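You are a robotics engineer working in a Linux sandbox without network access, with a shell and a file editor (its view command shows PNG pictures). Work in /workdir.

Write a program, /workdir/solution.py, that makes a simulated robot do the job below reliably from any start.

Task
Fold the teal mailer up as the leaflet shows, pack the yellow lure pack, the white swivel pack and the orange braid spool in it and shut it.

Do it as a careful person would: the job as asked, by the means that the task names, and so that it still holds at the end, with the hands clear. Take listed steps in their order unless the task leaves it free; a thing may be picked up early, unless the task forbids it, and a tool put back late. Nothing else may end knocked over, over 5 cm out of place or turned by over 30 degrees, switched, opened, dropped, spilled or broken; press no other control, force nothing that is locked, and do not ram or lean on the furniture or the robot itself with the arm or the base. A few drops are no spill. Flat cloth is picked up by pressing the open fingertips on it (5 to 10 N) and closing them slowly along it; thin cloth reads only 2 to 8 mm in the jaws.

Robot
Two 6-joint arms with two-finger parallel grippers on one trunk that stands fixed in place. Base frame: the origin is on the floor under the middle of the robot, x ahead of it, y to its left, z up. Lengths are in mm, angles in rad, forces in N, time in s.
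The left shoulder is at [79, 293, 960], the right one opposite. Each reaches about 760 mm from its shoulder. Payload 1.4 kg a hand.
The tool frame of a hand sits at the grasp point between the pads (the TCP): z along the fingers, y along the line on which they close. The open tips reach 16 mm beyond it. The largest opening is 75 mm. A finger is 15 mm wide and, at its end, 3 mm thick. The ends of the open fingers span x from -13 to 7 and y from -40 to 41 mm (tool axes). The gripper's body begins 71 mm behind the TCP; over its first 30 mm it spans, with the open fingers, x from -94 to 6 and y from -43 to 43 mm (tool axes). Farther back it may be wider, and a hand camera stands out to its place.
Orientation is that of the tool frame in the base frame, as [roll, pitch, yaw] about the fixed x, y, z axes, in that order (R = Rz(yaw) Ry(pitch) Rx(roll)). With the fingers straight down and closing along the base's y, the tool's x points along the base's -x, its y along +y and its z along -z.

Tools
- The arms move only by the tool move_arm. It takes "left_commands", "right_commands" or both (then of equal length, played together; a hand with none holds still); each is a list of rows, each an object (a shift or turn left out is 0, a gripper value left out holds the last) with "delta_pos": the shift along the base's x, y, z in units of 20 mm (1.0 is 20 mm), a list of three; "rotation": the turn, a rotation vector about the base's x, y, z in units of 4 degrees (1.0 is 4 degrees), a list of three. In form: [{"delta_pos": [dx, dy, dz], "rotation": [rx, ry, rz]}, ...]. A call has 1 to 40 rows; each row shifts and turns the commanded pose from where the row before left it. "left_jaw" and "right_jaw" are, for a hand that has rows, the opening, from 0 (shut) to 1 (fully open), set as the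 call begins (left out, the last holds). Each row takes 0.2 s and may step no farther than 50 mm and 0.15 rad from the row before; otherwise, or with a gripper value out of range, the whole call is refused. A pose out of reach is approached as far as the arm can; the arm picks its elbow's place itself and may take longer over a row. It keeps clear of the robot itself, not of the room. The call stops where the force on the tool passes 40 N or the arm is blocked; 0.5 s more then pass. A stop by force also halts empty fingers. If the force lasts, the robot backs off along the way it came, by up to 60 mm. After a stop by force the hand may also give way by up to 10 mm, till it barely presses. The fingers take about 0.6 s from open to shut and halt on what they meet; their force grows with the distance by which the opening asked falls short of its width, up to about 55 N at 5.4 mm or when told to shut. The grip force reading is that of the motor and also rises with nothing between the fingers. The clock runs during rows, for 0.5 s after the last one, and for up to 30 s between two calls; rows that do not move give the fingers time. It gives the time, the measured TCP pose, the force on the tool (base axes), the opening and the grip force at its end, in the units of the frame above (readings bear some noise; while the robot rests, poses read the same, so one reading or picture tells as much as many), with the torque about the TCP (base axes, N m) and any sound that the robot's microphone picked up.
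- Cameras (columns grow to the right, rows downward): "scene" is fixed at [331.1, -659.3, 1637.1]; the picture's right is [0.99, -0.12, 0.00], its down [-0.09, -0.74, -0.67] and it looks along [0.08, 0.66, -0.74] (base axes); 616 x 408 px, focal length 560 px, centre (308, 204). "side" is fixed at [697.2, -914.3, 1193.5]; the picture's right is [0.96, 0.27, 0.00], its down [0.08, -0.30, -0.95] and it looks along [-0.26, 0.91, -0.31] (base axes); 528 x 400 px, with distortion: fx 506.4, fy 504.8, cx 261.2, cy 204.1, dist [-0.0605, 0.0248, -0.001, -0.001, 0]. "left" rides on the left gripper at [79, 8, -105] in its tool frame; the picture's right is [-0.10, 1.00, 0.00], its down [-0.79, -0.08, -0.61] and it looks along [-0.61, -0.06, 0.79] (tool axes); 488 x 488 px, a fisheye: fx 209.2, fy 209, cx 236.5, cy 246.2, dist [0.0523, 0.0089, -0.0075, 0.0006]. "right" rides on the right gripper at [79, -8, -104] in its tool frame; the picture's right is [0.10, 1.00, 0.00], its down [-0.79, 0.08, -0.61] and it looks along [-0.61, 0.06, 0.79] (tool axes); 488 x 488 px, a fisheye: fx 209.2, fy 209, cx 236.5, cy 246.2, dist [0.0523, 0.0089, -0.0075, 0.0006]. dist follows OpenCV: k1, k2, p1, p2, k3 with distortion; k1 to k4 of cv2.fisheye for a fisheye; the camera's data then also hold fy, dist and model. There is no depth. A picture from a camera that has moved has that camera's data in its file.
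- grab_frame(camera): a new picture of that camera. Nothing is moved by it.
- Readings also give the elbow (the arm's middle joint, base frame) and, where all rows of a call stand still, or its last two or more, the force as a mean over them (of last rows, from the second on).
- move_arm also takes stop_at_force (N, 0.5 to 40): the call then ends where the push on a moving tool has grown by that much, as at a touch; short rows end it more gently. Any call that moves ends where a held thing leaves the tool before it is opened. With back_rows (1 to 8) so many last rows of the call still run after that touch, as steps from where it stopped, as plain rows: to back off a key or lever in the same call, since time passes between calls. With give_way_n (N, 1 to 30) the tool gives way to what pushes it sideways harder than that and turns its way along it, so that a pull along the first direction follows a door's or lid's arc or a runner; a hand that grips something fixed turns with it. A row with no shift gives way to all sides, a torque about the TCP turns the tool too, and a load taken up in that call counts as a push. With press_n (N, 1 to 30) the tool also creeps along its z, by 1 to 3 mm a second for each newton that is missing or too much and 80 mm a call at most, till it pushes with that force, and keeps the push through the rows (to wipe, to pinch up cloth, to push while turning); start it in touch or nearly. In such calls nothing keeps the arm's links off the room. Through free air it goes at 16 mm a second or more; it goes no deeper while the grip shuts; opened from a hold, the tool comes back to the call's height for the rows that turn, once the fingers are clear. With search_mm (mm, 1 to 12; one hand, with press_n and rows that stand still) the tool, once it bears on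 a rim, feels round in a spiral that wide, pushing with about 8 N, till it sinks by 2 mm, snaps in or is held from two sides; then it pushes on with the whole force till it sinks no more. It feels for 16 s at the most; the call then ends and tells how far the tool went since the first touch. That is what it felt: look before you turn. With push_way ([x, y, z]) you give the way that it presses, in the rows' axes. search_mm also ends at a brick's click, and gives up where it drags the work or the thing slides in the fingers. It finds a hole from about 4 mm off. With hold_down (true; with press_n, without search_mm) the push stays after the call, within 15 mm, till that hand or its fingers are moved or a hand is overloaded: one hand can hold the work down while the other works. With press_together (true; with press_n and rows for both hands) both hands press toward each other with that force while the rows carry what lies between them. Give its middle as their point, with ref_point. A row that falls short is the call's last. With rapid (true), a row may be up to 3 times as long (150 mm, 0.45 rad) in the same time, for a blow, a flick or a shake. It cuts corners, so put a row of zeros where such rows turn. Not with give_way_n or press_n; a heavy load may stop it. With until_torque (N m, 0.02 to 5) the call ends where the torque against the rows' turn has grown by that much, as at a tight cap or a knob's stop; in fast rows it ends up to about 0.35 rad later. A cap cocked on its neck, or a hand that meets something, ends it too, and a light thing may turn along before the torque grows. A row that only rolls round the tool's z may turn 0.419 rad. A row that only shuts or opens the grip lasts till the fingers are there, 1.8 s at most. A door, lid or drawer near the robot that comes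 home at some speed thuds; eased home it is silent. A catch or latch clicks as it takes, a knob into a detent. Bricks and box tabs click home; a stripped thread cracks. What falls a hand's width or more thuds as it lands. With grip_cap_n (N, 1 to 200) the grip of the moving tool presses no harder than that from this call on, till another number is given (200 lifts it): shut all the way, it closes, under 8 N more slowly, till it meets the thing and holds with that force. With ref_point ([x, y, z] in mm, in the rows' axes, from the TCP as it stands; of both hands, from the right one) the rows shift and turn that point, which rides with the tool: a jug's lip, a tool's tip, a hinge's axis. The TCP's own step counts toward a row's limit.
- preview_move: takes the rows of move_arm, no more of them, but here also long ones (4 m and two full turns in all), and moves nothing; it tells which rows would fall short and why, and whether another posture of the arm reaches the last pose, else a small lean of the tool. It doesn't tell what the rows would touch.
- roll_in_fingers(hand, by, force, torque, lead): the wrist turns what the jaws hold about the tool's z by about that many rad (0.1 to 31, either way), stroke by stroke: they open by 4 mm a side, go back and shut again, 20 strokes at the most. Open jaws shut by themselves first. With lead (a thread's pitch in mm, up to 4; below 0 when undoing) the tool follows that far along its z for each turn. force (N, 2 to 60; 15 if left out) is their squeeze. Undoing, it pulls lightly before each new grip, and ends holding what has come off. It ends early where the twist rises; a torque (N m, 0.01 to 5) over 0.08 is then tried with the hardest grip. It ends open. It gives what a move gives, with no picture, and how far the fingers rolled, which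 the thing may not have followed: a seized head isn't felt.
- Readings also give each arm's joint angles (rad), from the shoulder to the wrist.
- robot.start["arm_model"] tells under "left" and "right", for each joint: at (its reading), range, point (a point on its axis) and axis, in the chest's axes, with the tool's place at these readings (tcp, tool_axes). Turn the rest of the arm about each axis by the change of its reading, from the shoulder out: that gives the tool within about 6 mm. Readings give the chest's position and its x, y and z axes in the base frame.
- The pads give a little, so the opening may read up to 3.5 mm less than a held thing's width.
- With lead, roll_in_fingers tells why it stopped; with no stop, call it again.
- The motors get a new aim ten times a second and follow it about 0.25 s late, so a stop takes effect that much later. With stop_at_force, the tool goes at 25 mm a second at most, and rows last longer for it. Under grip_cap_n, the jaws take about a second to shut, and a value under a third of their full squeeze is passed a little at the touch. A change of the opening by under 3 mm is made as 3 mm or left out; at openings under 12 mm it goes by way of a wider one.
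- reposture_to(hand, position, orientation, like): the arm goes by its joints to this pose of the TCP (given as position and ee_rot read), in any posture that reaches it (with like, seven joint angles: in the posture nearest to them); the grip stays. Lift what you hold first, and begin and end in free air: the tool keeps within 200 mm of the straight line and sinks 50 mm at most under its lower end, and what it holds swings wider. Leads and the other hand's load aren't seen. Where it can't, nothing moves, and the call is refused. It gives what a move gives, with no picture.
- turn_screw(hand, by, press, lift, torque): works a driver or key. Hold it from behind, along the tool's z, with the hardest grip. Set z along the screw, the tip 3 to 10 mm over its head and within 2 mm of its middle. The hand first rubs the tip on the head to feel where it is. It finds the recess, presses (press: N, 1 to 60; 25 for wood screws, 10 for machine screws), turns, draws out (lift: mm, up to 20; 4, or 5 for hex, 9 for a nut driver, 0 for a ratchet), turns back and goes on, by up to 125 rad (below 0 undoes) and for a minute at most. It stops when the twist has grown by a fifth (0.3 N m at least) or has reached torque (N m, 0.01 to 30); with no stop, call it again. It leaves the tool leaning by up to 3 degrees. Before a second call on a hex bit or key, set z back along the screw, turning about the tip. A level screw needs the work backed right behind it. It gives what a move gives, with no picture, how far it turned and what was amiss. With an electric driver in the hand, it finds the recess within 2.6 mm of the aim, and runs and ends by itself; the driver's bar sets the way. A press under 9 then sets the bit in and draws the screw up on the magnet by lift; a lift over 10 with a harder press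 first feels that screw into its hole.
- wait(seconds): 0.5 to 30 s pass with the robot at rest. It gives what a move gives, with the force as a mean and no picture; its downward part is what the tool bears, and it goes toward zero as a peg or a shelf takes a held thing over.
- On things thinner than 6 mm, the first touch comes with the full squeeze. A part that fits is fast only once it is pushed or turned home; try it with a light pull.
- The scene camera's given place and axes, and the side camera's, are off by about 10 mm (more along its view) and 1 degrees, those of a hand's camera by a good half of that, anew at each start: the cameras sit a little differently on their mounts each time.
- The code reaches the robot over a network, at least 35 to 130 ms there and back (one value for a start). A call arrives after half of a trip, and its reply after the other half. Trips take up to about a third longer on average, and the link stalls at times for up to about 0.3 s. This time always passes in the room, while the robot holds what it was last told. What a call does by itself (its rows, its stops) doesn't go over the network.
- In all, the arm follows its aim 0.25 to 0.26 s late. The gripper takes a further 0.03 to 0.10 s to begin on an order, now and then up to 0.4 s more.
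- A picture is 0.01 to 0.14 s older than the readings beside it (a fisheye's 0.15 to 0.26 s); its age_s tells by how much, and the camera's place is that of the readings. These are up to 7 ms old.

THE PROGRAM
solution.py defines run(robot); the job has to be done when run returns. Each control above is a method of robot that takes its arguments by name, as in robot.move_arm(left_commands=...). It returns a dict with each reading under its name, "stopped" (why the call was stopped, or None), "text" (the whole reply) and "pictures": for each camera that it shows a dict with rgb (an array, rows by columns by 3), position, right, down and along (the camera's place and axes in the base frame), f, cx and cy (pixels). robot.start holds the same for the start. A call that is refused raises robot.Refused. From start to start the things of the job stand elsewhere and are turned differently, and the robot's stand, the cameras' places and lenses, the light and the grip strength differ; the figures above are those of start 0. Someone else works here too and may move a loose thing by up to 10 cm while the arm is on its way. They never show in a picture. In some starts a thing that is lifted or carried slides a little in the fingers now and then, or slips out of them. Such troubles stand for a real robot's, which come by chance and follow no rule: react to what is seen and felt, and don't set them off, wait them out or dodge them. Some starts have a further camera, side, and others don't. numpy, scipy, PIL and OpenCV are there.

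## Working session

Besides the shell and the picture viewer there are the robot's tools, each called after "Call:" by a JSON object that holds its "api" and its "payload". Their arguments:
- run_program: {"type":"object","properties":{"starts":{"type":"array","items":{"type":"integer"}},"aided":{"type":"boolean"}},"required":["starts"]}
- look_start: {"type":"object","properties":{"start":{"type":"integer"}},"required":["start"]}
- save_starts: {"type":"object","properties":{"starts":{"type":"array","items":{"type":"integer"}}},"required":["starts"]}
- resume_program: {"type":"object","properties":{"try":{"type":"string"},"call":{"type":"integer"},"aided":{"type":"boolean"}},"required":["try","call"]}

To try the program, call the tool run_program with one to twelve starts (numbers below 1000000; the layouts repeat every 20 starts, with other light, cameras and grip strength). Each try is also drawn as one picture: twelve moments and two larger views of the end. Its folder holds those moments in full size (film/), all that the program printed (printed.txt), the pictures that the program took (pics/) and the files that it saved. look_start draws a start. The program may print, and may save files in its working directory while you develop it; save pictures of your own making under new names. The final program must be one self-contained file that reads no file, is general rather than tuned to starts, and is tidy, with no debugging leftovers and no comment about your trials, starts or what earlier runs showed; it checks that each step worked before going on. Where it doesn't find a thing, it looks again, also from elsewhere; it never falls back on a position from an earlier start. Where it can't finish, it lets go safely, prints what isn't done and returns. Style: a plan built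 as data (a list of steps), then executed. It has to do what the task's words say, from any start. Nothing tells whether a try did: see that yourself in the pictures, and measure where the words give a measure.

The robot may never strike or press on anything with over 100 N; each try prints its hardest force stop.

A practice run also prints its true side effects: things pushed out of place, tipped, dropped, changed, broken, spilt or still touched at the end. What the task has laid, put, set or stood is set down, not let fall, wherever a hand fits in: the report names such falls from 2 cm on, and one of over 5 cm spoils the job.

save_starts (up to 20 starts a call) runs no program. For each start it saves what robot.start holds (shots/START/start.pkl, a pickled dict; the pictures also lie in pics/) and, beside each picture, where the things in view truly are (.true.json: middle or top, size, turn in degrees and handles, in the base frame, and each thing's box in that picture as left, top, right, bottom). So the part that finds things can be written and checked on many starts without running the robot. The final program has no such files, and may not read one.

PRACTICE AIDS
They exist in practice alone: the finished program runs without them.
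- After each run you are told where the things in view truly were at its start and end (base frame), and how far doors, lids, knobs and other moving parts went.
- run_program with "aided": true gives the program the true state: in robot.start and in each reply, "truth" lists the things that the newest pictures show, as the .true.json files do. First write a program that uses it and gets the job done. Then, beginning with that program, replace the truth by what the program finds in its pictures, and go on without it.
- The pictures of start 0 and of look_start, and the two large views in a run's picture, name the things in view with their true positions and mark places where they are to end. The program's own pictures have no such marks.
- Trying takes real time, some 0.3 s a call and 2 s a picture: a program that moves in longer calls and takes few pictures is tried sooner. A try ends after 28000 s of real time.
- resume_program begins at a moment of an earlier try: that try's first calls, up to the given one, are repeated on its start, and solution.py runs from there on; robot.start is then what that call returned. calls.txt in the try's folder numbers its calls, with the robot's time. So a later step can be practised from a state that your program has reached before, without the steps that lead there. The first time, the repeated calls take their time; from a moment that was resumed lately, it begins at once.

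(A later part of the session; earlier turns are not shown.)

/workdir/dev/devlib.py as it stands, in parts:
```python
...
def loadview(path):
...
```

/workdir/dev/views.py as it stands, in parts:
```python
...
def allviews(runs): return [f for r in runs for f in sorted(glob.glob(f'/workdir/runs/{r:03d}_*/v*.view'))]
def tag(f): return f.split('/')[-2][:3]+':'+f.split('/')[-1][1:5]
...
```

```bash
cd /workdir; cat src/d_calib.py src/g_moves.py
```

```text
from c_blank import *
# ---------------------------------------------------------------- calibration

OVERVIEWS = [pose(aim(-Z, -X), p) for p in ((390, 150, 900), (350, 0, 900), (350, 300, 900))]
SURVEY_PICTURES = 16
# How far joint zeros, the camera's mount and the arm's stand are apt to be off.
ARM_SPREAD = np.array([0.01] * 3 + [0.03, 0.03, 0.08] + [7] * 3 + [0.008] * 3 + [4] * 3 + [0.01] * 3)
POSE_NOISE = np.array([0.5] * 3 + [0.0018] * 3)
HAND_CORNERS = np.array([[0, 40, 0], [0, -40, 0], [-110, 60, -80], [-110, -60, -80], [95, 0, -120]])


def survey_postures(arm, blank, view):
    """Postures over the blank that see it well and together pin down every unknown."""
    low, high = np.array([[-50, -130, 80, -50, -45, -100], [130, 150, 130, 15, 45, 100]], float)
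    if arm.name == "right":
        low[1], high[1] = -200, 40
    found = []
    for *shift, outward, sideways, roll in low + (high - low) * qmc.Halton(6, scramble=False).random(300):
        place = blank[:3, 3] + shift
        dx, dy = place[:2] - arm.points[0, :2]
        target = pose(turn(Z, np.degrees(np.arctan2(dy, dx))) @ turn(Y, outward) @ turn(X, sideways)
                      @ turn(Z, roll) @ aim(-Z, -X), place)
        px = view.project(apply(blank, BLANK_POINTS), arm.camera(target))
        corners = apply(target, HAND_CORNERS)
        if ((view.inside(px) & (px[:, 1] < 270)).mean() < 0.6 or corners[:, 2].min() < TABLE + 55
                or corners[:, 0].min() < 210 or corners[:, 0].max() > 610):
            continue
        q = arm.solve(target, arm.seed(target), 0.15)
        if q is not None and q[2] < 2.2:
            tip, jac = arm.jacobian(q)
            rigid = np.block([[np.eye(3), -skew(tip[:3, 3] - arm.points[0])], [np.zeros((3, 3)), np.eye(3)]])
            rows = np.hstack([jac, np.kron(np.eye(2), tip[:3, :3]), rigid]) * ARM_SPREAD / POSE_NOISE[:, None]
            found.append((q, rows.T @ rows))
    known, chosen = np.eye(len(ARM_SPREAD)), []
    for _ in range(min(SURVEY_PICTURES, len(found))):
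        q, gain = found.pop(int(np.argmax([np.linalg.slogdet(known + g)[1] for _, g in found])))
        known += gain
        chosen.append(q)
    tour = [arm.wanted]
    while chosen:
        tour.append(chosen.pop(int(np.argmin([np.linalg.norm(q - tour[-1]) for q in chosen]))))
    return tour[1:]


def survey(rig, hand, blank):
    """Pictures of the flat blank from postures that exercise every joint."""
    arm, views = rig.arms[hand], []
    for q in survey_postures(arm, blank, rig.look(hand)):
        path = rig.swing(hand, arm.wanted, q)
        if min(apply(arm.tip(w), HAND_CORNERS)[:, 2].min() for w in path) > TABLE + 45:
            if rig.play({hand: path + [q] * 2}, {hand: OPENING}):
                views.append(rig.look(hand))
    rig.travel(hand, PARK[hand])
    return views


def sight_blank(view):
    rough, share = find_blank(view)
    return fit_blank(view, inverse(rough) @ view.pose) if share > 0.3 else None


def solve_calibration(rig, views, blank):
    """Learn the arms' unknowns; returns the blank's pose and each picture's miss in mm."""
    sights = {h: [(v, sight_blank(v)) for v in views[h]] for h in HANDS}
    sights = {h: [(v.joints, camera) for v, camera in s if camera is not None] for h, s in sights.items()}
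    if min(len(s) for s in sights.values()) < 8:
        return blank, None
    tips = {h: finger_tips(views[h]) for h in HANDS}

    def pose_misses(hand, x, frame):
        arm = rig.arms[hand]
        arm.offsets, arm.mount = x[:6], small_pose(x[6:12])
        arm.stand = pose(place=x[12:15]) @ about(arm.points[0], rotation(x[15:]))
        back = inverse(arm.camera(np.eye(4)))
        return np.array([gap(arm.stand @ arm.chain(q + arm.offsets)[0] @ pose(place=TIP), frame @ camera @ back)
                         for q, camera in sights[hand]])

    def unpack(x):
        frame = pose(place=[x[36], x[37], 0]) @ blank @ pose(turn(Z, x[38]))
        return frame, {h: pose_misses(h, x[18 * i:18 * i + 18], frame) for i, h in enumerate(HANDS)}

    def misses(scaled):
        found = unpack(scaled * spread)[1]
        parts = [scaled]
        for h, arm in rig.arms.items():
            parts.append((found[h] / POSE_NOISE * weights[h][:, None]).ravel())
            parts.append((views[h][0].project(TIP_MARKS, arm.camera(np.eye(4))) - tips[h]).ravel() / 0.3)
        return np.concatenate(parts)

    spread = np.r_[ARM_SPREAD, ARM_SPREAD, 50, 50, 10]
    scaled = np.zeros(len(spread))
    weights = {h: np.ones(len(sights[h])) for h in HANDS}
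    for _ in range(6):
        now = misses(scaled)
        slopes = np.array([(misses(scaled + 1e-4 * e) - now) / 1e-4 for e in np.eye(len(scaled))])
        scaled = scaled - np.linalg.lstsq(slopes.T, now, rcond=None)[0]
        frame, found = unpack(scaled * spread)
        weights = {h: 1 / np.sqrt(1 + ((f / POSE_NOISE) ** 2).mean(1) / 6) for h, f in found.items()}
    return frame, {h: np.linalg.norm(f[:, :3], axis=1) for h, f in found.items()}


def calibrate(rig):
    """Find the blank and use it as a target to learn how arms and cameras truly stand."""
    rig.travel("right", PARK["right"], OPENING)
    for overview in OVERVIEWS * 2:
        rig.travel("left", overview, OPENING)
        blank, share = find_blank(rig.look("left"))
        if share < 0.5:
            continue
        views = {h: survey(rig, h, blank) for h in HANDS}
        blank, errors = solve_calibration(rig, views, blank)
        print(blank[:3, 3].round(1), round(yaw_of(blank), 2), errors and {h: (len(e), e.mean().round(2), e.max().round(2)) for h, e in errors.items()})
        rig.survey_views = views
        if errors and all(np.sort(e)[-2] < 2.0 for e in errors.values()):
            for name in rig.fixed:
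                view = rig.look(name)
                camera = sight_blank(view)
                if camera is not None:
                    rig.fixed[name] = blank @ camera @ inverse(view.given)
            return blank
    raise Trouble("the flat mailer was not found")
from d_calib import *
# ---------------------------------------------------------------- moves


def finger(place, azimuth, elevation, camera):
    """Fingers' end at a place, the hand lying toward the azimuth at that elevation."""
    e = np.radians(elevation)
    return pose(aim(-np.cos(e) * heading(azimuth) - np.sin(e) * Z, camera), place)


def above(target, height):
    return pose(place=height * Z) @ target


def behind(target, distance):
    return target @ pose(place=-distance * Z)


def station(x, y, yaw=0.0):
    return pose(turn(Z, yaw), (x, y, TABLE + CARD / 2))


def crease_frame(outward, distance, along=0.0):
    """Frame on a crease of the flat blank: x toward the flap, y along the crease."""
    return pose(turn(Z, outward)) @ pose(place=(distance, along, 0))


def on_flap(angle, radius, off):
    """A point off the outer face of a flap that stands at this angle, in its crease's frame."""
    return turn(-Y, angle) @ [radius, 0, -off]


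def arc(*marks, step=12):
    """Marks that begin with an angle, with more filled in between them."""
    path = [marks[0]]
    for a, b in zip(marks, marks[1:]):
        path += list(np.linspace(a, b, int(abs(b[0] - a[0]) / step) + 2)[1:])
    return path


def press(rig, hand, target, force):
    """Set the fingers down at the target and bear on it."""
    rig.slide(hand, above(target, 5), step=15)
    rig.slide(hand, target)
    rig.push[hand] = -force * Z
    rig.hold(hand, rows=2)


def let_up(rig, hand, height):
    rig.push[hand] = np.zeros(3)
    rig.slide(hand, above(rig.aim(hand), height), step=12)


def scoop(rig, hand, start, end):
    """Slide the shut fingers just over the table, under a flap's raised edge."""
    rig.slide(hand, above(start, 6), step=15)
    rig.slide(hand, start)
    rig.settle(hand)
    rig.slide(hand, end, step=5)


def sweep(rig, hand, crease, path, camera, azimuth=0, force=0.0, most=0.0):
    """Push a flap round its crease along (angle, radius, hand's elevation) marks, with
    just the force that it takes; returns that force."""
    for angle, radius, elevation in path:
        way = crease[:3, :3] @ turn(-Y, angle) @ Z
        rig.push[hand] = way * force
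        rig.slide(hand, crease @ finger(on_flap(angle, radius, 3.5), azimuth, elevation, camera), step=6)
        short = rig.insist(hand, way, most, within=2.0, tries=3)
        force = max(rig.push[hand] @ way + 0.2 * min(short, 0), 0)
    return force
```

```bash
cd /workdir; cat src/h_steps.py
```

```text
from g_moves import *
# ---------------------------------------------------------------- steps: the flat blank

TURNING = station(345, 185)
RAISING = station(378, 162, 105)
STATIONS = {"left": station(420, 130), "right": station(420, 205)}      # by the hand that works
PACKING = station(405, 95)


def upright(rig, place):
    """The left hand pointing down at a place, leaning as far as its reach needs."""
    away = np.r_[place[:2] - rig.arms["left"].points[0, :2], 0]
    lean = np.radians(np.clip((np.linalg.norm(away) - 400) * 0.2, 0, 35))
    away = unit(away)
    return pose(aim(away * np.sin(lean) - Z * np.cos(lean), -away), place + 5.5 * np.sin(lean) * Z)


def drag_blank(job, shift):
    rig, start = job.rig, job.box[:3, 3] + CARD / 2 * Z
    rig.travel("left", upright(rig, start + 40 * Z), 0)
    press(rig, "left", upright(rig, start), 6)
    rig.push["left"] = 3 * unit(shift) - 6 * Z
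    rig.slide("left", upright(rig, start + shift), step=5)
    rig.push["left"] = -6 * Z
    rig.hold("left")
    let_up(rig, "left", 40)


def spin_blank(job, by):
    """Turn the blank by pushing on the end of a lid wing."""
    rig, side = job.rig, np.sign(by)
    pivot = apply(job.box, (-70, 0, 0))

    def at(angle, v, height=0):
        return upright(rig, apply(about(pivot, turn(Z, angle)) @ job.box, (175, -side * v, height - CARD / 2)))

    rig.travel("left", at(0, 145, 40), 0)
    press(rig, "left", at(0, 145), 3)
    for angle in np.linspace(0, by, int(abs(by) / 15) + 2):
        rig.push["left"] = 1.5 * side * turn(Z, angle) @ job.box[:3, 1] - 3 * Z
        rig.slide("left", at(angle, 134), step=5)
    rig.push["left"] = np.zeros(3)
    rig.slide("left", at(by, 140, 40))


def lay_out_blank(job):
    """Bring the blank to where one hand can get behind the lid and the other before it."""
    for _ in range(12):
        job.survey_blank()
        left = wrap(yaw_of(RAISING) - yaw_of(job.box))
        shift = (TURNING if left > 75 else RAISING)[:3, 3] - job.box[:3, 3]
        if np.linalg.norm(shift) > (12 if abs(left) < 6 else 25):
            drag_blank(job, 1.25 * shift)
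        elif abs(left) >= 6:
            spin_blank(job, min(left, 55))
        else:
            return


def start_flap(job, crease, length, force, grip, camera, most):
    """Give a flat flap its first bend: one finger stands behind the crease, the other
    squeezes the flap's edge and tips it up."""
    rig, arm = job.rig, job.rig.arms["left"]

    def straddle(tilt, width):
        lean = turn(-Y, tilt)
        foot = np.array([length + 4 - OPENING, 0, CARD / 2])
        return job.box @ crease @ pose(lean @ aim(-Z, camera), foot + lean @ [width / 2, 0, 0])

    rig.travel("left", above(straddle(-2.3, OPENING), 60), OPENING)
    job.glance("left")
    rig.slide("left", above(straddle(-2.3, OPENING), 8))
    rig.settle("left")
    press(rig, "left", straddle(-2.3, OPENING), force)
    rig.hold("left", rows=14, jaws={"left": 0}, grip_cap_n=grip)
    for tilt in (0, 3, 6, *np.linspace(10, most, 4)):
        rig.slide("left", straddle(tilt, arm.width))
        if arm.width < length - 10:
            break
    else:
        rig.wait(10)
    rig.hold("left", rows=2, jaws={"left": OPENING}, grip_cap_n=200)
    let_up(rig, "left", 60)


def start_front_wall(job):
    start_flap(job, crease_frame(180, FRONT, -25), WALL, 24, 10, -Y, 25)
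    job.observe("left", "front edge")


def start_tuck(job):
    start_flap(job, crease_frame(0, FRONT + WALL + LID), 51.5, 22, 9, Y, 21)
    job.observe("left", "tuck edge")


# ---------------------------------------------------------------- steps: walls and ears

def raise_back_wall(job):
    """Lift the lid from its end until the back wall stands, then fold that far past upright."""
    rig = job.rig
    rig.travel("left", job.box @ finger((290, 0, 60), 0, 35, Y), 0)
    rig.travel("right", job.box @ finger((-25, 0, 65), 170, 38, Y), 0)
    job.glance("right")
    press(rig, "right", job.box @ finger((-25, 0, 3.5), 170, 38, Y), 18)
    job.glance("left")
    crease = job.box @ crease_frame(0, FRONT)
    scoop(rig, "left", *(job.box @ finger((u, 0, 2.5), 0, 35, Y) for u in (280, 245)))
    lift = ((3, 170, 35), (5, 148, 35), (20, 144, 33), (42, 140, 28), (50, 105, 28))
    sweep(rig, "left", crease, [*lift, *arc((60, 72, 28), (90, 70, 35), (125, 70, 45))], Y, 0, 1, 6)
    rig.wait(4)
    sweep(rig, "left", crease, ((90, 70, 35), (50, 65, 28), (52, 48, 28)), Y)
    job.glance("right")
    crease = job.box @ crease_frame(0, FRONT)
    force = sweep(rig, "left", crease, arc((75, 48, 30), (140, 48, 55)), Y, 0, 1, 10)
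    force = sweep(rig, "left", crease, arc((144, 48, 57), (158, 48, 58), step=4), Y, 0, force, 20)
    rig.wait(20)
    rig.log('held', force)
    sweep(rig, "left", crease, ((120, 48, 45), (90, 48, 35), (60, 60, 30)), Y)
    let_up(rig, "right", 70)
    rig.slide("right", job.box @ finger((-130, 25, 80), 175, 38, Y), step=20)
    job.glance("right")


def raise_front_wall(job):
    rig = job.rig
    rig.slide("left", job.box @ finger((130, 30, 160), 0, 45, Y), step=25)
    for place, azimuth in (((110, 55, 250), 60), ((-25, 35, 235), 90)):
        rig.travel("left", job.box @ finger(place, azimuth, 70, Y))
    rig.slide("left", *(job.box @ finger((-25, 25, z), 90, 85, Y) for z in (150, 50)), step=20)
    job.glance("left")
    rig.slide("left", job.box @ finger((20, 25, 10), 180, 86, Y))
    press(rig, "left", job.box @ finger((20, 25, 1.5), 180, 86, Y), 22)
    job.glance("right")
    crease = job.box @ crease_frame(180, FRONT, -25)
    scoop(rig, "right", *(crease @ finger((r, 0, 2.5), -5, 38, -Y) for r in (72, 48)))
    sweep(rig, "right", crease, arc((15, 48, 36), (45, 48, 33), (90, 48, 35), (143, 44, 42)), -Y, -5, 2, 10)
    rig.insist("right", unit(rig.push["right"]), 12)
    rig.wait(15)
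    sweep(rig, "right", crease, ((120, 44, 38), (90, 44, 35), (60, 60, 35)), -Y, -5)
    let_up(rig, "right", 60)
    job.glance("right")
    rig.travel("right", PARK["right"])
    let_up(rig, "left", 30)
    rig.slide("left", *(job.box @ finger(p, 180, 86, Y) for p in ((-5, 25, 75), (-45, 25, 100))), step=12)


def take_hold(job, hand, along=55, lean=28):
    """Pinch the front wall from above, the hand leaning to its own side."""
    rig, side, tilt = job.rig, SIGN[hand], np.radians(lean)
    axes = aim(np.cos(tilt) * X - side * np.sin(tilt) * Y, side * Y)
    grip = panel_poses({"front": 89})["front"] @ pose(axes, (-FRONT - 33, side * along, 0))
    rig.travel(hand, above(job.box @ grip, 70), 36)
    job.glance(hand)
    rig.slide(hand, above(job.box @ grip, 32))
    rig.settle(hand, 1.5)
    rig.slide(hand, job.box @ grip)
    rig.hold(hand, rows=3, jaws={hand: 0})
    job.holder = hand


def carry(job, goal):
    """Slide the pinched mailer over the table."""
    rig, hand = job.rig, job.holder
    grip = inverse(job.box) @ rig.aim(hand)
    rig.push[hand] = -1.5 * Z
    rig.slide(hand, *(between(job.box, goal, k) @ grip for k in np.linspace(0, 1, 7)[1:]), step=10)
    job.box = goal
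    rig.blocks[:len(PANELS)] = mailer_blocks(job.box, job.angles)


def let_go(job):
    rig, hand = job.rig, job.holder
    if hand is not None:
        rig.push[hand] = np.zeros(3)
        rig.hold(hand)
        rig.hold(hand, rows=2, jaws={hand: 25})
        let_up(rig, hand, 70)
        rig.travel(hand, PARK[hand])
        job.holder = None


def turn_to_front(job):
    take_hold(job, "left", 30, 0)
    carry(job, STATIONS["left"])
    let_go(job)
    job.observe("left", "side")


def hold_for(job, hand, goal):
    """Have the other hand hold the mailer down at a station, and look at it."""
    rig, holder = job.rig, OTHER[hand]
    if job.holder == hand:
        rig.travel(holder, PARK[holder])
        carry(job, goal)
        let_go(job)
    if job.holder is None:
        rig.travel(hand, PARK[hand])
        take_hold(job, holder)
    if np.linalg.norm(gap(job.box, goal) * [1, 1, 1, 200, 200, 200]) > 14:
        rig.travel(hand, PARK[hand])
        carry(job, goal)
    rig.push[holder] = -12 * Z
    rig.hold(holder, rows=2)
    job.observe(hand, "side")


def swing_in(job, hand, flap, height, radius, elevation, goal):
    """Push an ear or a wing round its upright crease, well past square."""
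    rig, side = job.rig, SIGN[hand]
    parent, hinge = PANELS[flap].parent, PANELS[flap].hinge[1]
    frame = job.box @ panel_poses(job.angles)[parent]
    axes = (job.box @ finger((0, 0, 0), side * 113, elevation, heading(side * 203)))[:3, :3]
    outside = pose(place=job.box[:3, :3] @ (0, side * 75, 25))
    start = min(job.angles[flap], 20) - 20

    def touch(angle, reach=radius):
        out, _, up = on_flap(angle, reach, 5)
        return pose(axes, apply(frame, (height, hinge + side * out, up)))

    rig.travel(hand, outside @ touch(start, 50), 0)
    rig.slide(hand, touch(start, 62), touch(start), step=12)
    for angle in (*np.arange(start + 20, goal - 12, 25), goal):
        way = frame[:3, :3] @ turn(side * X, angle) @ Z
        rig.push[hand] = 1.5 * way
        rig.slide(hand, touch(angle - 15), touch(angle), step=6)
        if 'wing' in flap: rig.log(round(angle), hands=[hand])
    rig.insist(hand, way, 4)
    rig.wait(10)
    rig.log('held', hands=[hand])
    rig.push[hand] = np.zeros(3)
    rig.slide(hand, touch(110), touch(80), touch(55), outside @ touch(20))
    job.observe(hand, "side")


def fold_ear(job, hand, wall):
    hold_for(job, hand, STATIONS[hand])
    swing_in(job, hand, f"{hand} {wall} ear", (FRONT + 20) * (1 if wall == "back" else -1), 38, 33, 130)


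# ---------------------------------------------------------------- steps: the double side walls

def nudge_back_wall(job, hand):
    """Push the back wall upright from behind, so that its ear fits under the rim."""
    rig, side = job.rig, SIGN[hand]

    def touch(angle, along):
        place = apply(crease_frame(0, FRONT), on_flap(angle, 36, 7) + (0, side * along, 0))
        return job.box @ finger(place, side * 90, 26, -X)

    rig.travel(hand, above(touch(58, 150), 20), 0)
    rig.slide(hand, touch(58, 100), touch(58, 80), step=12)
    rig.slide(hand, touch(74, 80), step=4)
    rig.push[hand] = -1.5 * Z - job.box[:3, 0]
    rig.slide(hand, touch(91, 80), step=4)
    rig.insist(hand, -job.box[:3, 0], 6)
    rig.log('nudge', hands=[hand])
    rig.push[hand] = np.zeros(3)
    rig.slide(hand, touch(68, 80), above(touch(68, 150), 20))


def roll_side(job, hand):
    """Raise a side, roll it over the ears and squeeze it home between the fingers."""
    rig, side, holder = job.rig, SIGN[hand], OTHER[hand]
    hold_for(job, hand, STATIONS[hand])
    if job.angles["back"] < 86 and not job.locked:
        nudge_back_wall(job, hand)

    def at(x, z, lean, slant, width, swing=0):
        """The hand with its inner fingertip x outside the side's crease and z over it."""
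        axes = turn(Z, side * swing) @ turn(Y, lean)
        return crease @ pose(axes @ turn(-side * X, slant) @ aim(-Z, side * Y), [x, 0, z] + axes[:, 0] * width / 2)

    def move(angle, radius, centre, force, *hand_pose):
        x, _, z = on_flap(angle, radius, 0) + centre
        rig.push[hand] = crease[:3, :3] @ turn(-Y, angle) @ Z * force
        rig.slide(hand, at(x, z, *hand_pose), step=6, jaw=hand_pose[2])

    crease = job.box @ crease_frame(side * 90, SIDE)
    rig.travel(hand, at(150, 50, 52, 0, 0, 15), 0)
    grip = rig.aim(holder)
    rig.push[holder] = np.zeros(3)
    rig.slide(holder, above(about(grip[:3, 3], turn(side * job.box[:3, 0], 3.5)) @ grip, 9))
    scoop(rig, hand, at(135, 4, 52, 0, 0, 15), at(106, 4, 52, 0, 0, 15))
    rig.slide(holder, grip)
    rig.push[holder] = -12 * Z
    rig.hold(holder, rows=2)
    rig.log('under', hands=[hand])
    for angle, slant, width, swing in ((15, 0, 0, 15), (35, 5, 0, 10), (55, 12, 0, 5), (70, 18, 30, 0),
                                       (85, 22, 58, 0), (100, 27, 58, 0)):
        move(angle, 101, (0, 0, 0), 1.2, 53, slant, width, swing)
    job.glance(hand)
    crease = job.box @ crease_frame(side * 90, SIDE)
    for angle, lean in ((127, 50), (147, 42), (162, 35), (177, 26)):
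        move(angle, 44, (-3, 0, WALL), 1.8, lean, 35, 58)
    rig.log('over', hands=[hand])
    rig.push[hand] = -2.5 * Z
    rig.slide(hand, *(at(-48, z, lean, 35, 54) for z, lean in ((48, 17), (36, 9), (26, 3), (18, 0))), step=5, jaw=54)
    rig.insist(hand, -Z, 8, within=1.5)
    rig.log('down', hands=[hand])
    rig.push[hand] = -0.5 * Z
    for width in (42, 30, 20, 14):
        rig.hold(hand, rows=2, jaws={hand: width})
        rig.slide(hand, at(2 - width, 18, 0, 35, width), step=4)
    rig.log(width, hands=[hand])
    rig.hold(hand, rows=4, jaws={hand: 9})
    rig.log('shut', rig.robot.last[hand + '_grasp_force'], hands=[hand])
    rig.push[hand] = -6 * Z
    rig.slide(hand, at(2 - 9, 8, 0, 35, 9), step=2)
    rig.log('drag', rig.robot.last[hand + '_grasp_force'], hands=[hand])
    rig.push[hand] = np.zeros(3)
    rig.hold(hand, rows=2)
    rig.hold(hand, rows=2, jaws={hand: 30})
    rig.log('open', hands=[hand])
    let_up(rig, hand, 72)
    rig.hold(hand, rows=3, jaws={hand: 0})
    rim = job.box @ pose(turn(-Y, 35) @ aim(-Z, -X), (0, side * EAR, WALL + 5))
    rig.slide(hand, above(rim, 14))
    rig.settle(hand)
    press(rig, hand, rim, 8)
    rig.push[hand] = -18 * Z
    rig.hold(hand, rows=3)
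    rig.log('rim', hands=[hand])
    let_up(rig, hand, 25)
    rig.slide(hand, pose(place=job.box[:3, :3] @ (-20, side * 70, 30)) @ rig.aim(hand), step=20)
    job.locked = True
    job.observe(hand, "side")
```

```bash
cd /workdir; cat src/i_pack.py src/j_shut.py
```

```text
from h_steps import *
# ---------------------------------------------------------------- steps: packing

ITEMS = {"yellow lure pack": (105, 36, 20), "white swivel pack": (56, 40, 18), "orange braid spool": (54, 54, 18)}
# Where each thing is set down on the mailer's floor: u, v, the way the hand's camera faces
# and how far the hand leans clear of the lid.
BERTHS = {"yellow lure pack": (17, -5, -90, 15), "white swivel pack": (-14, -34, 180, 0),
          "orange braid spool": (-15, 33, 180, 0)}
LEAN = 25


def grip_on(thing, height, camera_heading):
    """The hand on a thing's two faces, leaning toward its camera, tips just over the ground."""
    place = thing[:3, 3] - (height / 2 - 5) * Z
    return finger(place, camera_heading, 90 - LEAN, heading(camera_heading))


def pick_up(job, name):
    rig, (length, width, height) = job.rig, ITEMS[name]
    thing = job.find(name)
    across = width if length > OPENING else length
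    facing = yaw_of(thing) + (0 if across == width else 90)
    liked = BERTHS[name][2]
    facing = liked if length == width else liked + wrap(2 * (facing - liked)) / 2
    grip = grip_on(thing, height, facing)
    rig.travel("right", above(grip, 70), min(across + 18, OPENING))
    rig.slide("right", above(grip, 25))
    rig.settle("right")
    rig.slide("right", grip)
    rig.settle("right")
    rig.hold("right", rows=8, jaws={"right": 0}, grip_cap_n=25)
    rig.log(name, rig.robot.last['right_grasp_force'], hands=["right"])
    job.held = inverse(rig.arms["right"].tip()) @ pose(turn(Z, facing), thing[:3, 3])
    rig.laden = True
    rig.slide("right", above(grip, 75))
    job.check_grip(name)


def set_in(job, name):
    rig, (u, v, facing, tilt), (_, width, height) = job.rig, BERTHS[name], ITEMS[name]
    rise = (CARD + height * np.cos(np.radians(tilt)) + width * np.sin(np.radians(tilt))) / 2

    def hand(clear, u=u, v=v):
        return job.box @ pose(turn(Y, -tilt) @ turn(Z, facing), (u, v, rise + clear)) @ inverse(job.held)

    rig.slide("right", hand(78, u - 15, -205), hand(78, u - 15), step=15)
    job.glance("right")
    job.check_grip(name)
    rig.slide("right", hand(66))
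    rig.settle("right")
    rig.slide("right", hand(25))
    rig.settle("right")
    rig.slide("right", hand(4))
    rig.push["right"] = -2 * Z
    rig.slide("right", hand(0))
    rig.hold("right", rows=2)
    rig.log('set', hands=["right"]); job.check_grip(name)
    rig.laden, rig.push["right"] = False, np.zeros(3)
    rig.hold("right")
    rig.hold("right", rows=3, jaws={"right": rig.arms["right"].width + 7}, grip_cap_n=200)
    rig.slide("right", behind(rig.aim("right"), 18), hand(75))
    job.find(name)


def leave_box(job):
    rig = job.rig
    u, v, z = apply(inverse(job.box), rig.aim("right")[:3, 3])
    rig.slide("right", *(pose(place=job.box[:3, :3] @ shift) @ rig.aim("right")
                         for shift in ((-25 - u, 0, 5), (-25 - u, -190 - v, 20))), step=20)


def push_back(job, name):
    """Slide a thing toward the back wall with the shut fingers, clear of the tuck's way."""
    rig, (_, width, _) = job.rig, ITEMS[name]
    u, v, _ = apply(inverse(job.box), job.find(name)[:3, 3])

    def at(u, z):
        return job.box @ pose(turn(Y, -15) @ turn(X, 20) @ aim(-Z, -Y), (u, v, z))

    rig.hold("right", rows=3, jaws={"right": 0})
    rig.slide("right", at(u - width / 2 - 14, 70), at(u - width / 2 - 12, 9), step=10)
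    rig.settle("right", 1.5)
    rig.slide("right", at(FRONT - CARD / 2 - width - 2, 9), step=3)
    rig.insist("right", job.box[:3, 0], 1.0)
    rig.log('pushed', hands=["right"])
    rig.push["right"] = np.zeros(3)
    rig.slide("right", at(0, 12), at(-5, 75), step=10)
    job.find(name)
from i_pack import *
def i3(v): return ','.join(str(int(round(x))) for x in v)
# ---------------------------------------------------------------- steps: the lid

LID_STATIONS = {"left": station(410, 85, 15), "right": station(405, 105)}
SHUTTING = station(415, 70, -90)
LID_START, LID_END = FRONT + WALL, FRONT + WALL + LID


def panel(job, name, **angles):
    """A panel's frame, with some creases at other angles than they have now."""
    return job.box @ panel_poses({**job.angles, **angles})[name]


def fold_tuck(job):
    """Pinch the tuck flap and turn it past square, the lid leaning back to meet it."""
    rig, hand, slant = job.rig, "right", np.radians(50)
    hold_for(job, hand, LID_STATIONS[hand])
    grip = pose(aim(-np.cos(slant) * X + np.sin(slant) * Y, -Y), (LID_END + 22, -35, 0))

    def at(tuck, lid):
        return panel(job, "tuck", lid=lid, tuck=tuck) @ grip

    start = job.angles["tuck"], job.angles["lid"]
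    rig.travel(hand, behind(at(*start), 75), 36)
    rig.slide(hand, behind(at(*start), 55))
    rig.settle(hand, 1.5)
    rig.slide(hand, at(*start))
    rig.hold(hand, rows=4, jaws={hand: 0})
    rig.log('pinched', hands=[hand])
    rig.slide(hand, *(at(*a) for a in arc(start, (108, -22))))
    rig.wait(12)
    rig.log('twisted', hands=[hand])
    rig.slide(hand, *(at(*a) for a in arc((108, -22), (62, start[1]))))
    rig.hold(hand, rows=3, jaws={hand: 30})
    rig.slide(hand, behind(at(62, start[1]), 70), step=12)
    job.observe(hand, "side")


def fold_wing(job, hand):
    """Push a wing round with one finger and squeeze it against the lid, the other behind it."""
    rig, side, wing = job.rig, SIGN[hand], f"{hand} wing"
    hold_for(job, hand, LID_STATIONS[hand])
    lid = panel(job, "lid")

    def at(angle, radius, swing, width):
        out, _, up = on_flap(angle, radius, 1.5)
        give = 4 * np.cos(np.radians(angle)) if 0 < angle < 90 else 0
        return lid @ pose(turn(side * X, swing) @ aim(-side * Y - 0.22 * X, -X),
                          (LID_START + 49, side * (WING + out), up + give - width / 2))

    start = min(job.angles[wing], 20) - 28
    rig.travel(hand, above(at(start, 90, 0, 0), 30), 0)
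    rig.slide(hand, at(start, 58, 0, 0), at(start, 30, 0, 0), step=12)
    for angle, radius, swing, width in ((12, 30, 14, 0), (28, 30, 30, 0), (45, 30, 42, 0), (60, 33, 42, 0),
                                        (75, 36, 25, 0), (86, 36, 8, 22), (90, 36, 0, 50), (105, 36, 0, 48),
                                        (122, 36, 0, 38), (136, 36, 0, 29), (149, 36, 0, 22), (162, 36, 0, 14)):
        way = lid[:3, :3] @ turn(side * X, min(angle, 110)) @ Z
        rig.push[hand] = np.interp(angle, (120, 162), (2.0, 1)) * way
        rig.slide(hand, at(angle, radius, swing, width), step=5, jaw=width)
        if angle < 80:
            rig.insist(hand, way, 4, within=2.0, tries=3)
        rig.log(angle, hands=[hand])
    rig.wait(12)
    rig.log('held', hands=[hand])
    rig.push[hand] = np.zeros(3)
    for angle, width in ((136, 29), (105, 48), (75, 50)):
        rig.slide(hand, at(angle, 36, 0, width), jaw=width)
    rig.slide(hand, pose(place=lid[:3, :3] @ (25, side * 60, 0)) @ rig.aim(hand), step=15)
    job.observe(hand, "side")


def lower_lid(job):
    """Bear down on the ridge between lid and tuck, which also keeps the mailer from sliding."""
    rig, hand = job.rig, "left"
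    rig.travel(OTHER[job.holder], PARK[OTHER[job.holder]])
    carry(job, SHUTTING)
    let_go(job)
    job.observe(hand, "front")
    axes = job.box[:3, :3] @ turn(-Y, 12) @ aim(-Z, -Y)

    def ridge(lid):
        return apply(panel_poses({**job.angles, "lid": lid})["tuck"], (LID_END + 9, 0, -CARD / 2))

    start = job.angles["lid"]
    rig.travel(hand, pose(axes, apply(job.box, ridge(start) + 45 * Z)), 0)
    rig.slide(hand, pose(axes, apply(job.box, ridge(start) + 10 * Z)))
    rig.settle(hand)
    for lid in np.arange(start, 66, 8):
        u, _, z = ridge(lid) - (FRONT, 0, WALL)
        down = min(5, (120 + lid) / max(-u, 1))
        rig.push[hand] = -down * Z - (lid > start) * (120 + lid + u * down) / z * job.box[:3, 0]
        rig.slide(hand, pose(axes, apply(job.box, ridge(lid) + Z)), step=5)
    rig.wait(4)
    rig.push[hand] = np.zeros(3)
    rig.slide(hand, *(pose(axes, apply(job.box, ridge(lid) + Z)) for lid in (50, 35)))
    let_up(rig, hand, 35)
    job.observe(hand, "front")


def tuck_in(job):
    """With one hand behind the mailer, push the tuck in and bring it down inside the front
    wall; the pushing hand's other finger then presses the lid home."""
    rig, hand, fence, radius = job.rig, "left", "right", 32
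    rest = np.array([job.angles["lid"], job.angles["tuck"]])

    def touch(lid, tuck):
        return apply(panel(job, "tuck", lid=lid, tuck=tuck), (LID_END + radius, 0, -CARD / 2))

    def span(tuck):
        return 2 * radius * np.cos(np.radians(tuck / 2)) + 5

    def at(lid, tuck):
        lean = job.box[:3, :3] @ turn(-Y, max(lid + tuck / 2 - 90, 12))
        return pose(lean @ aim(-Z, -Y), touch(lid, tuck) + lean[:, 0] * span(tuck) / 2)

    def go(lid, tuck):
        levers = np.degrees([touch(lid + 1, tuck), touch(lid, tuck + 1)] - touch(lid, tuck))
        rig.push[hand] = np.linalg.pinv(levers) @ (2.9 * ((lid, tuck) - rest) + 20)
        rig.push[fence] = -job.box[:3, 0] * max(rig.push[hand] @ job.box[:3, 0], 0)
        rig.play({hand: rig.line(hand, [at(lid, tuck)], 3), fence: [rig.arms[fence].wanted]}, {hand: span(tuck)})
        rig.settle(hand, 1.5, 3, 0.03)
        rig.log(round(lid), round(tuck), i3(job.box[:3,:3].T@rig.push[hand]), hands=[hand, fence])

    stop = job.box @ finger((FRONT + CARD, 0, 45), 0, 30, -Y)
    rig.travel(fence, behind(stop, 60), 0)
    rig.slide(fence, behind(stop, 8))
    rig.settle(fence)
    rig.slide(fence, stop, step=3)
    rig.travel(hand, above(at(*rest), 40), span(rest[1]))
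    rig.slide(hand, above(at(*rest), 12))
    rig.settle(hand)
    rig.slide(hand, at(*rest), step=4)
    job.glance(hand)
    for lid, tuck in ((45, 68), (52, 78), (53, 90), (54, 102), (55, 114)):
        go(lid, tuck)
    job.glance(hand)
    for lid in (59, 63, 67):
        go(lid, 114)
    job.glance(hand)

    def on_lid(lid, lean, width):
        axes = job.box[:3, :3] @ turn(-Y, lean)
        place = apply(panel(job, "lid", lid=lid), (LID_START + 67 + (lid - 67) / 4, 0, -CARD / 2))
        return pose(axes @ aim(-Z, -Y), place - axes[:, 0] * width / 2)

    for lid, lean, forward, down, width in ((69, 25, 3, 3, 40), (73, 17, 1, 3.5, 40), (78, 9, 0, 4, 46),
                                            (84, 1, 0, 4, 50), (91, -6, 0, 4, 50)):
        rig.push[hand], rig.push[fence] = forward * job.box[:3, 0] - down * Z, -forward * job.box[:3, 0]
        rig.play({hand: rig.line(hand, [on_lid(lid, lean, width)], 3), fence: [rig.arms[fence].wanted]}, {hand: width})
        rig.log(lid, hands=[hand])
        if rig.miss(hand)[2] > 9:
            break
    rig.insist(hand, -Z, 8)
    rig.log('shut', hands=[hand])
    rig.wait(15)
    let_up(rig, hand, 40)
    rig.slide(fence, behind(stop, 60))
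    job.glance(hand)
```

```bash
cd /workdir; cat dev/devlib.py solution.py dev/views.py
```

```text
import sys, pickle, os, glob
sys.path.insert(0,'/workdir/src')
from j_shut import *
np.set_printoptions(precision=1,suppress=True,linewidth=200)
class Spy:
    "counts calls, keeps the last truth"
    def __init__(s,robot,n=0): s._r=robot; s.n=n; s.start=robot.start; s.Refused=robot.Refused; s.truth={}; s.fresh=[]; s._t(robot.start)
    def _t(s,r):
        s.fresh=[t['name'].replace('teal mailer ','') for t in r.get('truth',[])]
        for t in r.get('truth',[]): s.truth[t['name'].replace('teal mailer ','')]=t
    def __getattr__(s,k):
        if k.startswith('_'): raise AttributeError(k)
        def f(**kw):
            s.n+=1; r=getattr(s._r,k)(**kw); s._t(r); s.last=r
            for l in r.get('text','').split('\n'):
                if any(w in l.lower() for w in('sound','click','heard','thud','microphone')): print('SOUND',s.n,r.get('heard'))
            return r
        return f
def save(rig,name,**extra):
    rob=rig.robot; rig.robot=None; sv=rig.__dict__.pop('survey_views',None)
    pickle.dump((rig,rob.n,extra),open(f'ck_{name}.pkl','wb')); rig.robot=rob
    print('CK',name,rob.n)
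def restore(robot,run,name):
    rig,n,extra=pickle.load(open(glob.glob(f'/workdir/runs/{run:03d}_*/ck_{name}.pkl')[0],'rb'))
    for a in rig.arms.values(): a.__dict__.setdefault('bend',np.zeros(6))
    rig.__dict__.setdefault('laden',False); rig.__dict__.setdefault('heard','')
    rig.robot=Spy(robot,n); return rig,extra
SHORT={'front wall':'F','back wall':'B','lid':'lid','tuck flap':'tuck'}
def short(n): return SHORT.get(n) or ''.join(w[0] for w in n.split()).upper()
def changed(r,n):
    d=r.__dict__.setdefault('shown',{}); v=r.truth[n]['now']
    if abs(v-d.get(n,0))>1.2: d[n]=v; return True
def angles(rig):
    r=rig.robot; m=r.truth.get('teal mailer')
    return f"box {m['centre'][0]:.0f},{m['centre'][1]:.0f},{m['centre'][2]-741:.0f} {m['yaw']+90:.0f} "+(f"t{m['tilt']} " if m.get('tilt') else '')+' '.join(f"{short(n)}={r.truth[n]['now']:.0f}" for n in sorted(r.fresh) if 'now' in r.truth[n] and changed(r,n))
def keep(view,name):
    pickle.dump({k:v for k,v in view.__dict__.items() if k not in('tealness','teal_level','teal')},open(name+'.view','wb'))
def loadview(path):
    d=pickle.load(open(path,'rb')); v=View.__new__(View); v.__dict__.update(d)
    red,green,blue=cv2.split(v.rgb.astype(np.float32)); v.tealness=(green+blue-2*red)/(red+green+blue+30); v.teal_level=green+blue-red
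    v.teal=np.clip((v.tealness-.08)/.27,0,1)
    if 'free' not in d:
        v.free=v.inside(np.dstack(np.indices(v.rgb.shape[:2])[::-1])); arms=pickle.load(open(os.path.dirname(path)+'/arms.pkl','rb'))
        for h,(q,w) in v.truth['arms'].items(): v.hide(*arms[h].balls(q,w))
    return v

LONG={'front':'front wall','back':'back wall','lid':'lid','tuck':'tuck flap'}
for _s in HANDS:
    for _a,_b in (('front ear','front ear'),('back ear','back ear'),('outer','outer wall'),('rim','wall top'),('inner','inner wall'),('wing','lid wing')): LONG[f'{_s} {_a}']=f'{_s} {_b}'
def true_box(rig):
    m=rig.robot.truth['teal mailer']; return pose(turn(Z,m['yaw']+90),[*m['centre'][:2],741.5])
def true_angles(rig): return {k:rig.robot.truth[v]['now'] for k,v in LONG.items() if v in rig.robot.truth}

def _log(rig,*a,hands=None):
    if not getattr(rig,'verbose',True): return
    B=true_box(rig); out=[]
    for h in ('left',) if hands is None else hands:
        A=rig.arms[h]; out.append(f"{h[0]} {i3(apply(inverse(B),A.tip()[:3,3]))} m {i3(B[:3,:3].T@rig.miss(h))} w{A.width:.0f} f {i3(B[:3,:3].T@A.force)}")
    print(*a,*out,angles(rig))
Rig.log=_log
def i3(v): return ','.join(str(int(round(x))) for x in v)
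import traceback
_play=Rig.play
def _logged(rig,paths,jaws=None,**o):
    st=[f"{f.name}:{f.lineno}" for f in traceback.extract_stack()[:-1] if f.name not in('slide','hold','<module>') and ('workdir' in f.filename or 'solution' in f.filename)]
    if 'teal mailer' in getattr(rig.robot,'truth',{}):
        rec=dict(n=rig.robot.n,where=' '.join(st[-3:]),paths={h:[rig.arms[h].wanted]+list(p) for h,p in paths.items()},q={h:a.q for h,a in rig.arms.items()},
             w={h:(jaws or {}).get(h,a.width) for h,a in rig.arms.items()},B=true_box(rig),A={**getattr(rig,'known',{}),**true_angles(rig)})
        rig.known=rec['A']
        if not os.path.exists('arms.pkl'): pickle.dump(rig.arms,open('arms.pkl','wb'))
        pickle.dump(rec,open('paths.pkl','ab'))
    return _play(rig,paths,jaws,**o)
Rig.play=_logged

def lookout(c,t):
    ax=aim(np.subtract(t,c),-Z); return pose(ax,c-ax@[79,0,-120])
BOARD=np.eye(4),(300,-300,740),(530,-80,775)
class TrueJob:
    def __init__(s,rig): s.rig=rig; s.box=None; s.angles={n:0. for n in PANELS if n!='floor'}; s.holder=None; s.locked=False
    def glance(s,hand,tag='glance'):
        rig=s.rig; v=rig.look(hand); prior=(s.box,dict(s.angles)); s.box=true_box(rig); s.angles.update(true_angles(rig)); rig.blocks=mailer_blocks(s.box,s.angles)+[BOARD]
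        v.truth=dict(box=s.box,angles=dict(s.angles),fresh=list(rig.robot.fresh),all=dict(rig.robot.truth),prior=prior,tag=tag,holder=s.holder,where=[f.name for f in traceback.extract_stack()[-4:-1]],
                     arms={h:(a.q.copy(),a.width) for h,a in rig.arms.items()})
        keep(v,f'v{rig.robot.n:04d}'); rig.log(tag,hands=[]); return v
    def survey_blank(s):
        s.rig.travel('left', OVERVIEWS[0], OPENING); s.glance('left','blank')
    def observe(s,hand,how):
        f=np.array([1,SIGN[hand],1])
        if how=='side': s.rig.travel(hand, s.box@lookout((-120,205,205)*f,(0,55,45)*f))
        if how=='front': s.rig.travel(hand, s.box@lookout((-250,-130,230),(0,0,60)))
        s.glance(hand,how)
def savejob(job,name):
    d={k:v for k,v in job.__dict__.items() if k!='rig'}; save(job.rig,name,**d,truth_=job.rig.robot.truth)
def loadjob(robot,run,name,cls=None):
    rig,ex=restore(robot,run,name); rig.robot.truth={**ex.pop('truth_',{}),**rig.robot.truth}; job=(cls or TrueJob)(rig); job.__dict__.update(ex); rig.blocks=mailer_blocks(job.box,job.angles)+[BOARD]; return job
def true_item(rig,name):
    m=rig.robot.truth[name]; return pose(turn(Z,m['yaw']),m['centre'])
def _snap(s,hand,tag):
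    return s.glance(hand,tag)
def _find(s,name):
    s.glance('right','find'); m=s.rig.robot.truth[name]; t=true_item(s.rig,name)
    if s.rig.verbose: print('  ',name.split()[1],name in s.rig.robot.fresh,i3(apply(inverse(s.box),t[:3,3])),round(m['yaw']-yaw_of(s.box)),'tilt',m['tilt'])
    return t
def _check(s,name): _find(s,name)
TrueJob.find=_find; TrueJob.check_grip=_check
import sys; sys.path.insert(0,'/workdir/dev')
from devlib import *
def run(robot):
    rig=Rig(Spy(robot)); job=TrueJob(rig); rig.verbose=False
    def step(name,f,*a):
        rig.verbose=name in VERBOSE; f(job,*a); rig.verbose=True; rig.log('==',name,hands=[]); 
        if name: savejob(job,name)
    VERBOSE=('shut',)
    job.box=calibrate(rig); savejob(job,'cal')
    step('laid',lay_out_blank); step('front',start_front_wall); step('started',start_tuck)
    step('back',raise_back_wall); step('walls',raise_front_wall); step('turned',turn_to_front)
    for h in HANDS:
        for w in('front','back'): step('ears' if (h,w)==('right','back') else '',fold_ear,h,w)
    step('right',roll_side,'right'); step('left',roll_side,'left')
    rig.travel('left',PARK['left']); carry(job,PACKING); let_go(job); rig.travel('right',pose(aim(-Z,-X),(420,-170,900)))
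    rig.verbose=False
    for n in ITEMS:
        pick_up(job,n); set_in(job,n)
        if 'lure' in n: push_back(job,n)
        leave_box(job)
    savejob(job,'packed')
    step('tuck',fold_tuck); step('',fold_wing,'right'); step('wings',fold_wing,'left'); step('lowered',lower_lid); step('shut',tuck_in)
from devlib import *
def allviews(runs): return [f for r in runs for f in sorted(glob.glob(f'/workdir/runs/{r:03d}_*/v*.view'))]
def tag(f): return f.split('/')[-2][:3]+':'+f.split('/')[-1][1:5]
def byid(s): r,n=s.split(':'); return glob.glob(f'/workdir/runs/{int(r):03d}_*/v{int(n):04d}.view')[0]
def overlay(v,box,ang,s=1,col=(255,0,255),gamma=.75):
    im=cv2.resize((255*(v.rgb/255.)**gamma).astype(np.uint8),None,fx=s,fy=s,interpolation=cv2.INTER_CUBIC)
    if box is not None:
      for n,P in panel_poses(ang).items():
        o=np.array(PANELS[n][0]); o=np.vstack([np.linspace(a,b,8) for a,b in zip(o,np.roll(o,-1,0))])
        px=(v.project(apply(box@P,np.c_[o,np.zeros(len(o))]))+.5)*s-.5
        cv2.polylines(im,[np.round(px*4).astype(np.int32)],True,col,1,cv2.LINE_AA,2)
    return im
def sheet(ims,out='/workdir/tmp/a.png',cols=3):
    h=max(i.shape[0] for i in ims); w=max(i.shape[1] for i in ims); rows=-(-len(ims)//cols); W=np.zeros((rows*h,min(cols,len(ims))*w,3),np.uint8)
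    for k,i in enumerate(ims): W[k//cols*h:k//cols*h+i.shape[0],k%cols*w:k%cols*w+i.shape[1]]=i
    cv2.imwrite(out,W[...,::-1])
def label(im,t): cv2.putText(im,t,(2,12),0,.42,(255,255,0),1,cv2.LINE_AA); return im
if __name__=='__main__':
    if ':' not in sys.argv[1]:
        for f in allviews(map(int,sys.argv[1:])):
            v=loadview(f); t=v.truth; print(tag(f),v.name[0],t.get('tag'),t.get('where',[''])[-2:],end=' | ')
    else:
        s=float(os.environ.get('S',1)); ims=[]
        for a in sys.argv[1:]:
            v=loadview(byid(a)); im=overlay(v,v.truth['box'] if os.environ.get('O') else None,v.truth['angles'],s)
            k=os.environ.get('K','0,0,488,380'); k=[int(int(x)*s) for x in k.split(',')]
            ims.append(label(np.ascontiguousarray(im[k[1]:k[3],k[0]:k[2]]),a))
        sheet(ims,cols=int(os.environ.get('C',3)))
```

```bash
cd /workdir/dev; python - <<'E'
from views import *
for f in allviews([44,48,50,52,53,55,58,60,61]):
    v=loadview(f); t=v.truth; a=t['angles']; p=t.get('prior',(None,{}))[1]
    print(tag(f),v.name[0],t.get('tag'),t.get('where',[''])[-2:-1],' '.join(f"{''.join(w[0] for w in k.split())}={x:.0f}" for k,x in a.items() if abs(x-p.get(k,0))>2))
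E
```

```text
044:0073 l blank ['lay_out_blank'] 
044:0082 l blank ['lay_out_blank'] 
044:0094 l blank ['lay_out_blank'] 
044:0103 l blank ['lay_out_blank'] 
044:0115 l blank ['lay_out_blank'] 
044:0124 l blank ['lay_out_blank'] 
044:0133 l blank ['lay_out_blank'] 
044:0135 l glance ['start_front_wall'] 
044:0156 l front edge ['start_front_wall'] f=14
044:0158 l glance ['start_tuck'] 
044:0176 l tuck edge ['start_tuck'] t=17
048:0179 r glance ['run'] 
048:0183 l glance ['run'] 
048:0210 r glance ['run'] b=66 t=20
048:0237 r glance ['run'] b=95 l=-10 t=16 lbe=-39 rbe=-39
048:0242 l glance ['run'] 
048:0247 r glance ['run'] b=89
048:0283 r glance ['run'] f=83
048:0288 l glance ['turn_to_front'] 
048:0303 l side ['turn_to_front'] b=85
048:0306 r glance ['hold_for'] 
048:0313 l side ['hold_for'] f=89
048:0325 l side ['swing_in'] lfe=84
048:0328 l side ['hold_for'] 
048:0342 l side ['swing_in'] b=83 lbe=76
048:0351 l glance ['hold_for'] f=84
048:0361 r side ['hold_for'] f=88
048:0373 r side ['swing_in'] rfe=83
048:0376 r side ['hold_for'] 
048:0390 r side ['swing_in'] b=80 rbe=78
048:0393 r side ['hold_for'] 
048:0417 r glance ['run'] b=91 rfe=90 rbe=90 ro=90 rr=14 ri=11
048:0449 r side ['roll_side'] b=87 rfe=86 rbe=84 ro=50 rr=54 ri=61
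048:0458 r glance ['hold_for'] f=84 rfe=83
048:0466 l side ['hold_for'] f=88 rbe=81 ro=43 rr=57
048:0485 l glance ['run'] lfe=90 lbe=90 lo=90 lr=12 li=11 rbe=78
048:0515 l side ['roll_side'] lr=70 li=108
050:0393 r side ['hold_for'] 
050:0417 r glance ['run'] b=91 rfe=90 rbe=90 ro=90 rr=13 ri=10
050:0452 r side ['roll_side'] b=88 rr=92 ri=87
050:0461 r glance ['hold_for'] 
050:0468 l side ['hold_for'] 
050:0487 l glance ['run'] lfe=90 lbe=90 lo=90 lr=12 li=10
050:0526 l side ['roll_side'] lr=90 li=89
052:0534 r find ['pick_up'] 
052:0550 r find ['_check'] 
052:0552 r glance ['run'] 
052:0553 r find ['_check'] 
052:0568 r find ['_check'] 
052:0572 r find ['set_in'] 
052:0573 r find ['push_back'] 
052:0583 r find ['push_back'] 
052:0585 r find ['pick_up'] 
052:0595 r find ['_check'] 
052:0597 r glance ['run'] 
052:0598 r find ['_check'] 
052:0612 r find ['_check'] 
052:0616 r find ['set_in'] 
052:0618 r find ['pick_up'] 
052:0631 r find ['_check'] 
052:0633 r glance ['run'] 
052:0634 r find ['_check'] 
052:0650 r find ['_check'] 
052:0654 r find ['set_in'] 
052:0657 r side ['run'] 
053:0660 l glance ['hold_for'] 
053:0667 r side ['hold_for'] 
053:0683 r side ['fold_tuck'] t=61
053:0686 r side ['hold_for'] 
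053:0704 r side ['fold_wing'] l=1 rw=7
053:0713 r glance ['hold_for'] l=-1
053:0722 l side ['hold_for'] 
053:0740 l side ['fold_wing'] lw=98
055:0686 r side ['hold_for'] 
055:0709 r side ['fold_wing'] l=-6 rw=95
055:0718 r glance ['hold_for'] 
055:0727 l side ['hold_for'] 
055:0750 l side ['fold_wing'] l=-1 lw=95
055:0756 r glance ['run'] 
055:0777 l glance ['run'] l=2
058:0758 l front ['lower_lid'] 
058:0779 l front ['lower_lid'] l=34
060:0794 l glance ['run'] 
060:0800 l glance ['run'] l=54 t=114
060:0804 l glance ['run'] l=61 t=119
060:0814 l glance ['run'] l=91 t=88
060:0816 l glance ['run'] 
061:0145 l blank ['lay_out_blank'] 
061:0154 l blank ['lay_out_blank'] 
061:0166 l blank ['lay_out_blank'] 
061:0175 l blank ['lay_out_blank'] 
061:0184 l blank ['lay_out_blank'] 
061:0196 l blank ['lay_out_blank'] 
061:0205 l blank ['lay_out_blank'] 
061:0215 l blank ['lay_out_blank'] 
061:0224 l blank ['lay_out_blank'] 
061:0226 l glance ['start_front_wall'] 
061:0248 l front edge ['start_front_wall'] f=12
061:0250 l glance ['start_tuck'] 
061:0267 l tuck edge ['start_tuck'] 
061:0270 r glance ['step'] 
061:0274 l glance ['step'] 
061:0302 r glance ['step'] t=26
061:0323 r glance ['step'] 
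061:0328 l glance ['step'] 
061:0333 r glance ['step'] 
061:0364 r glance ['step'] f=55
061:0369 l glance ['turn_to_front'] 
061:0384 l side ['turn_to_front'] f=48
```

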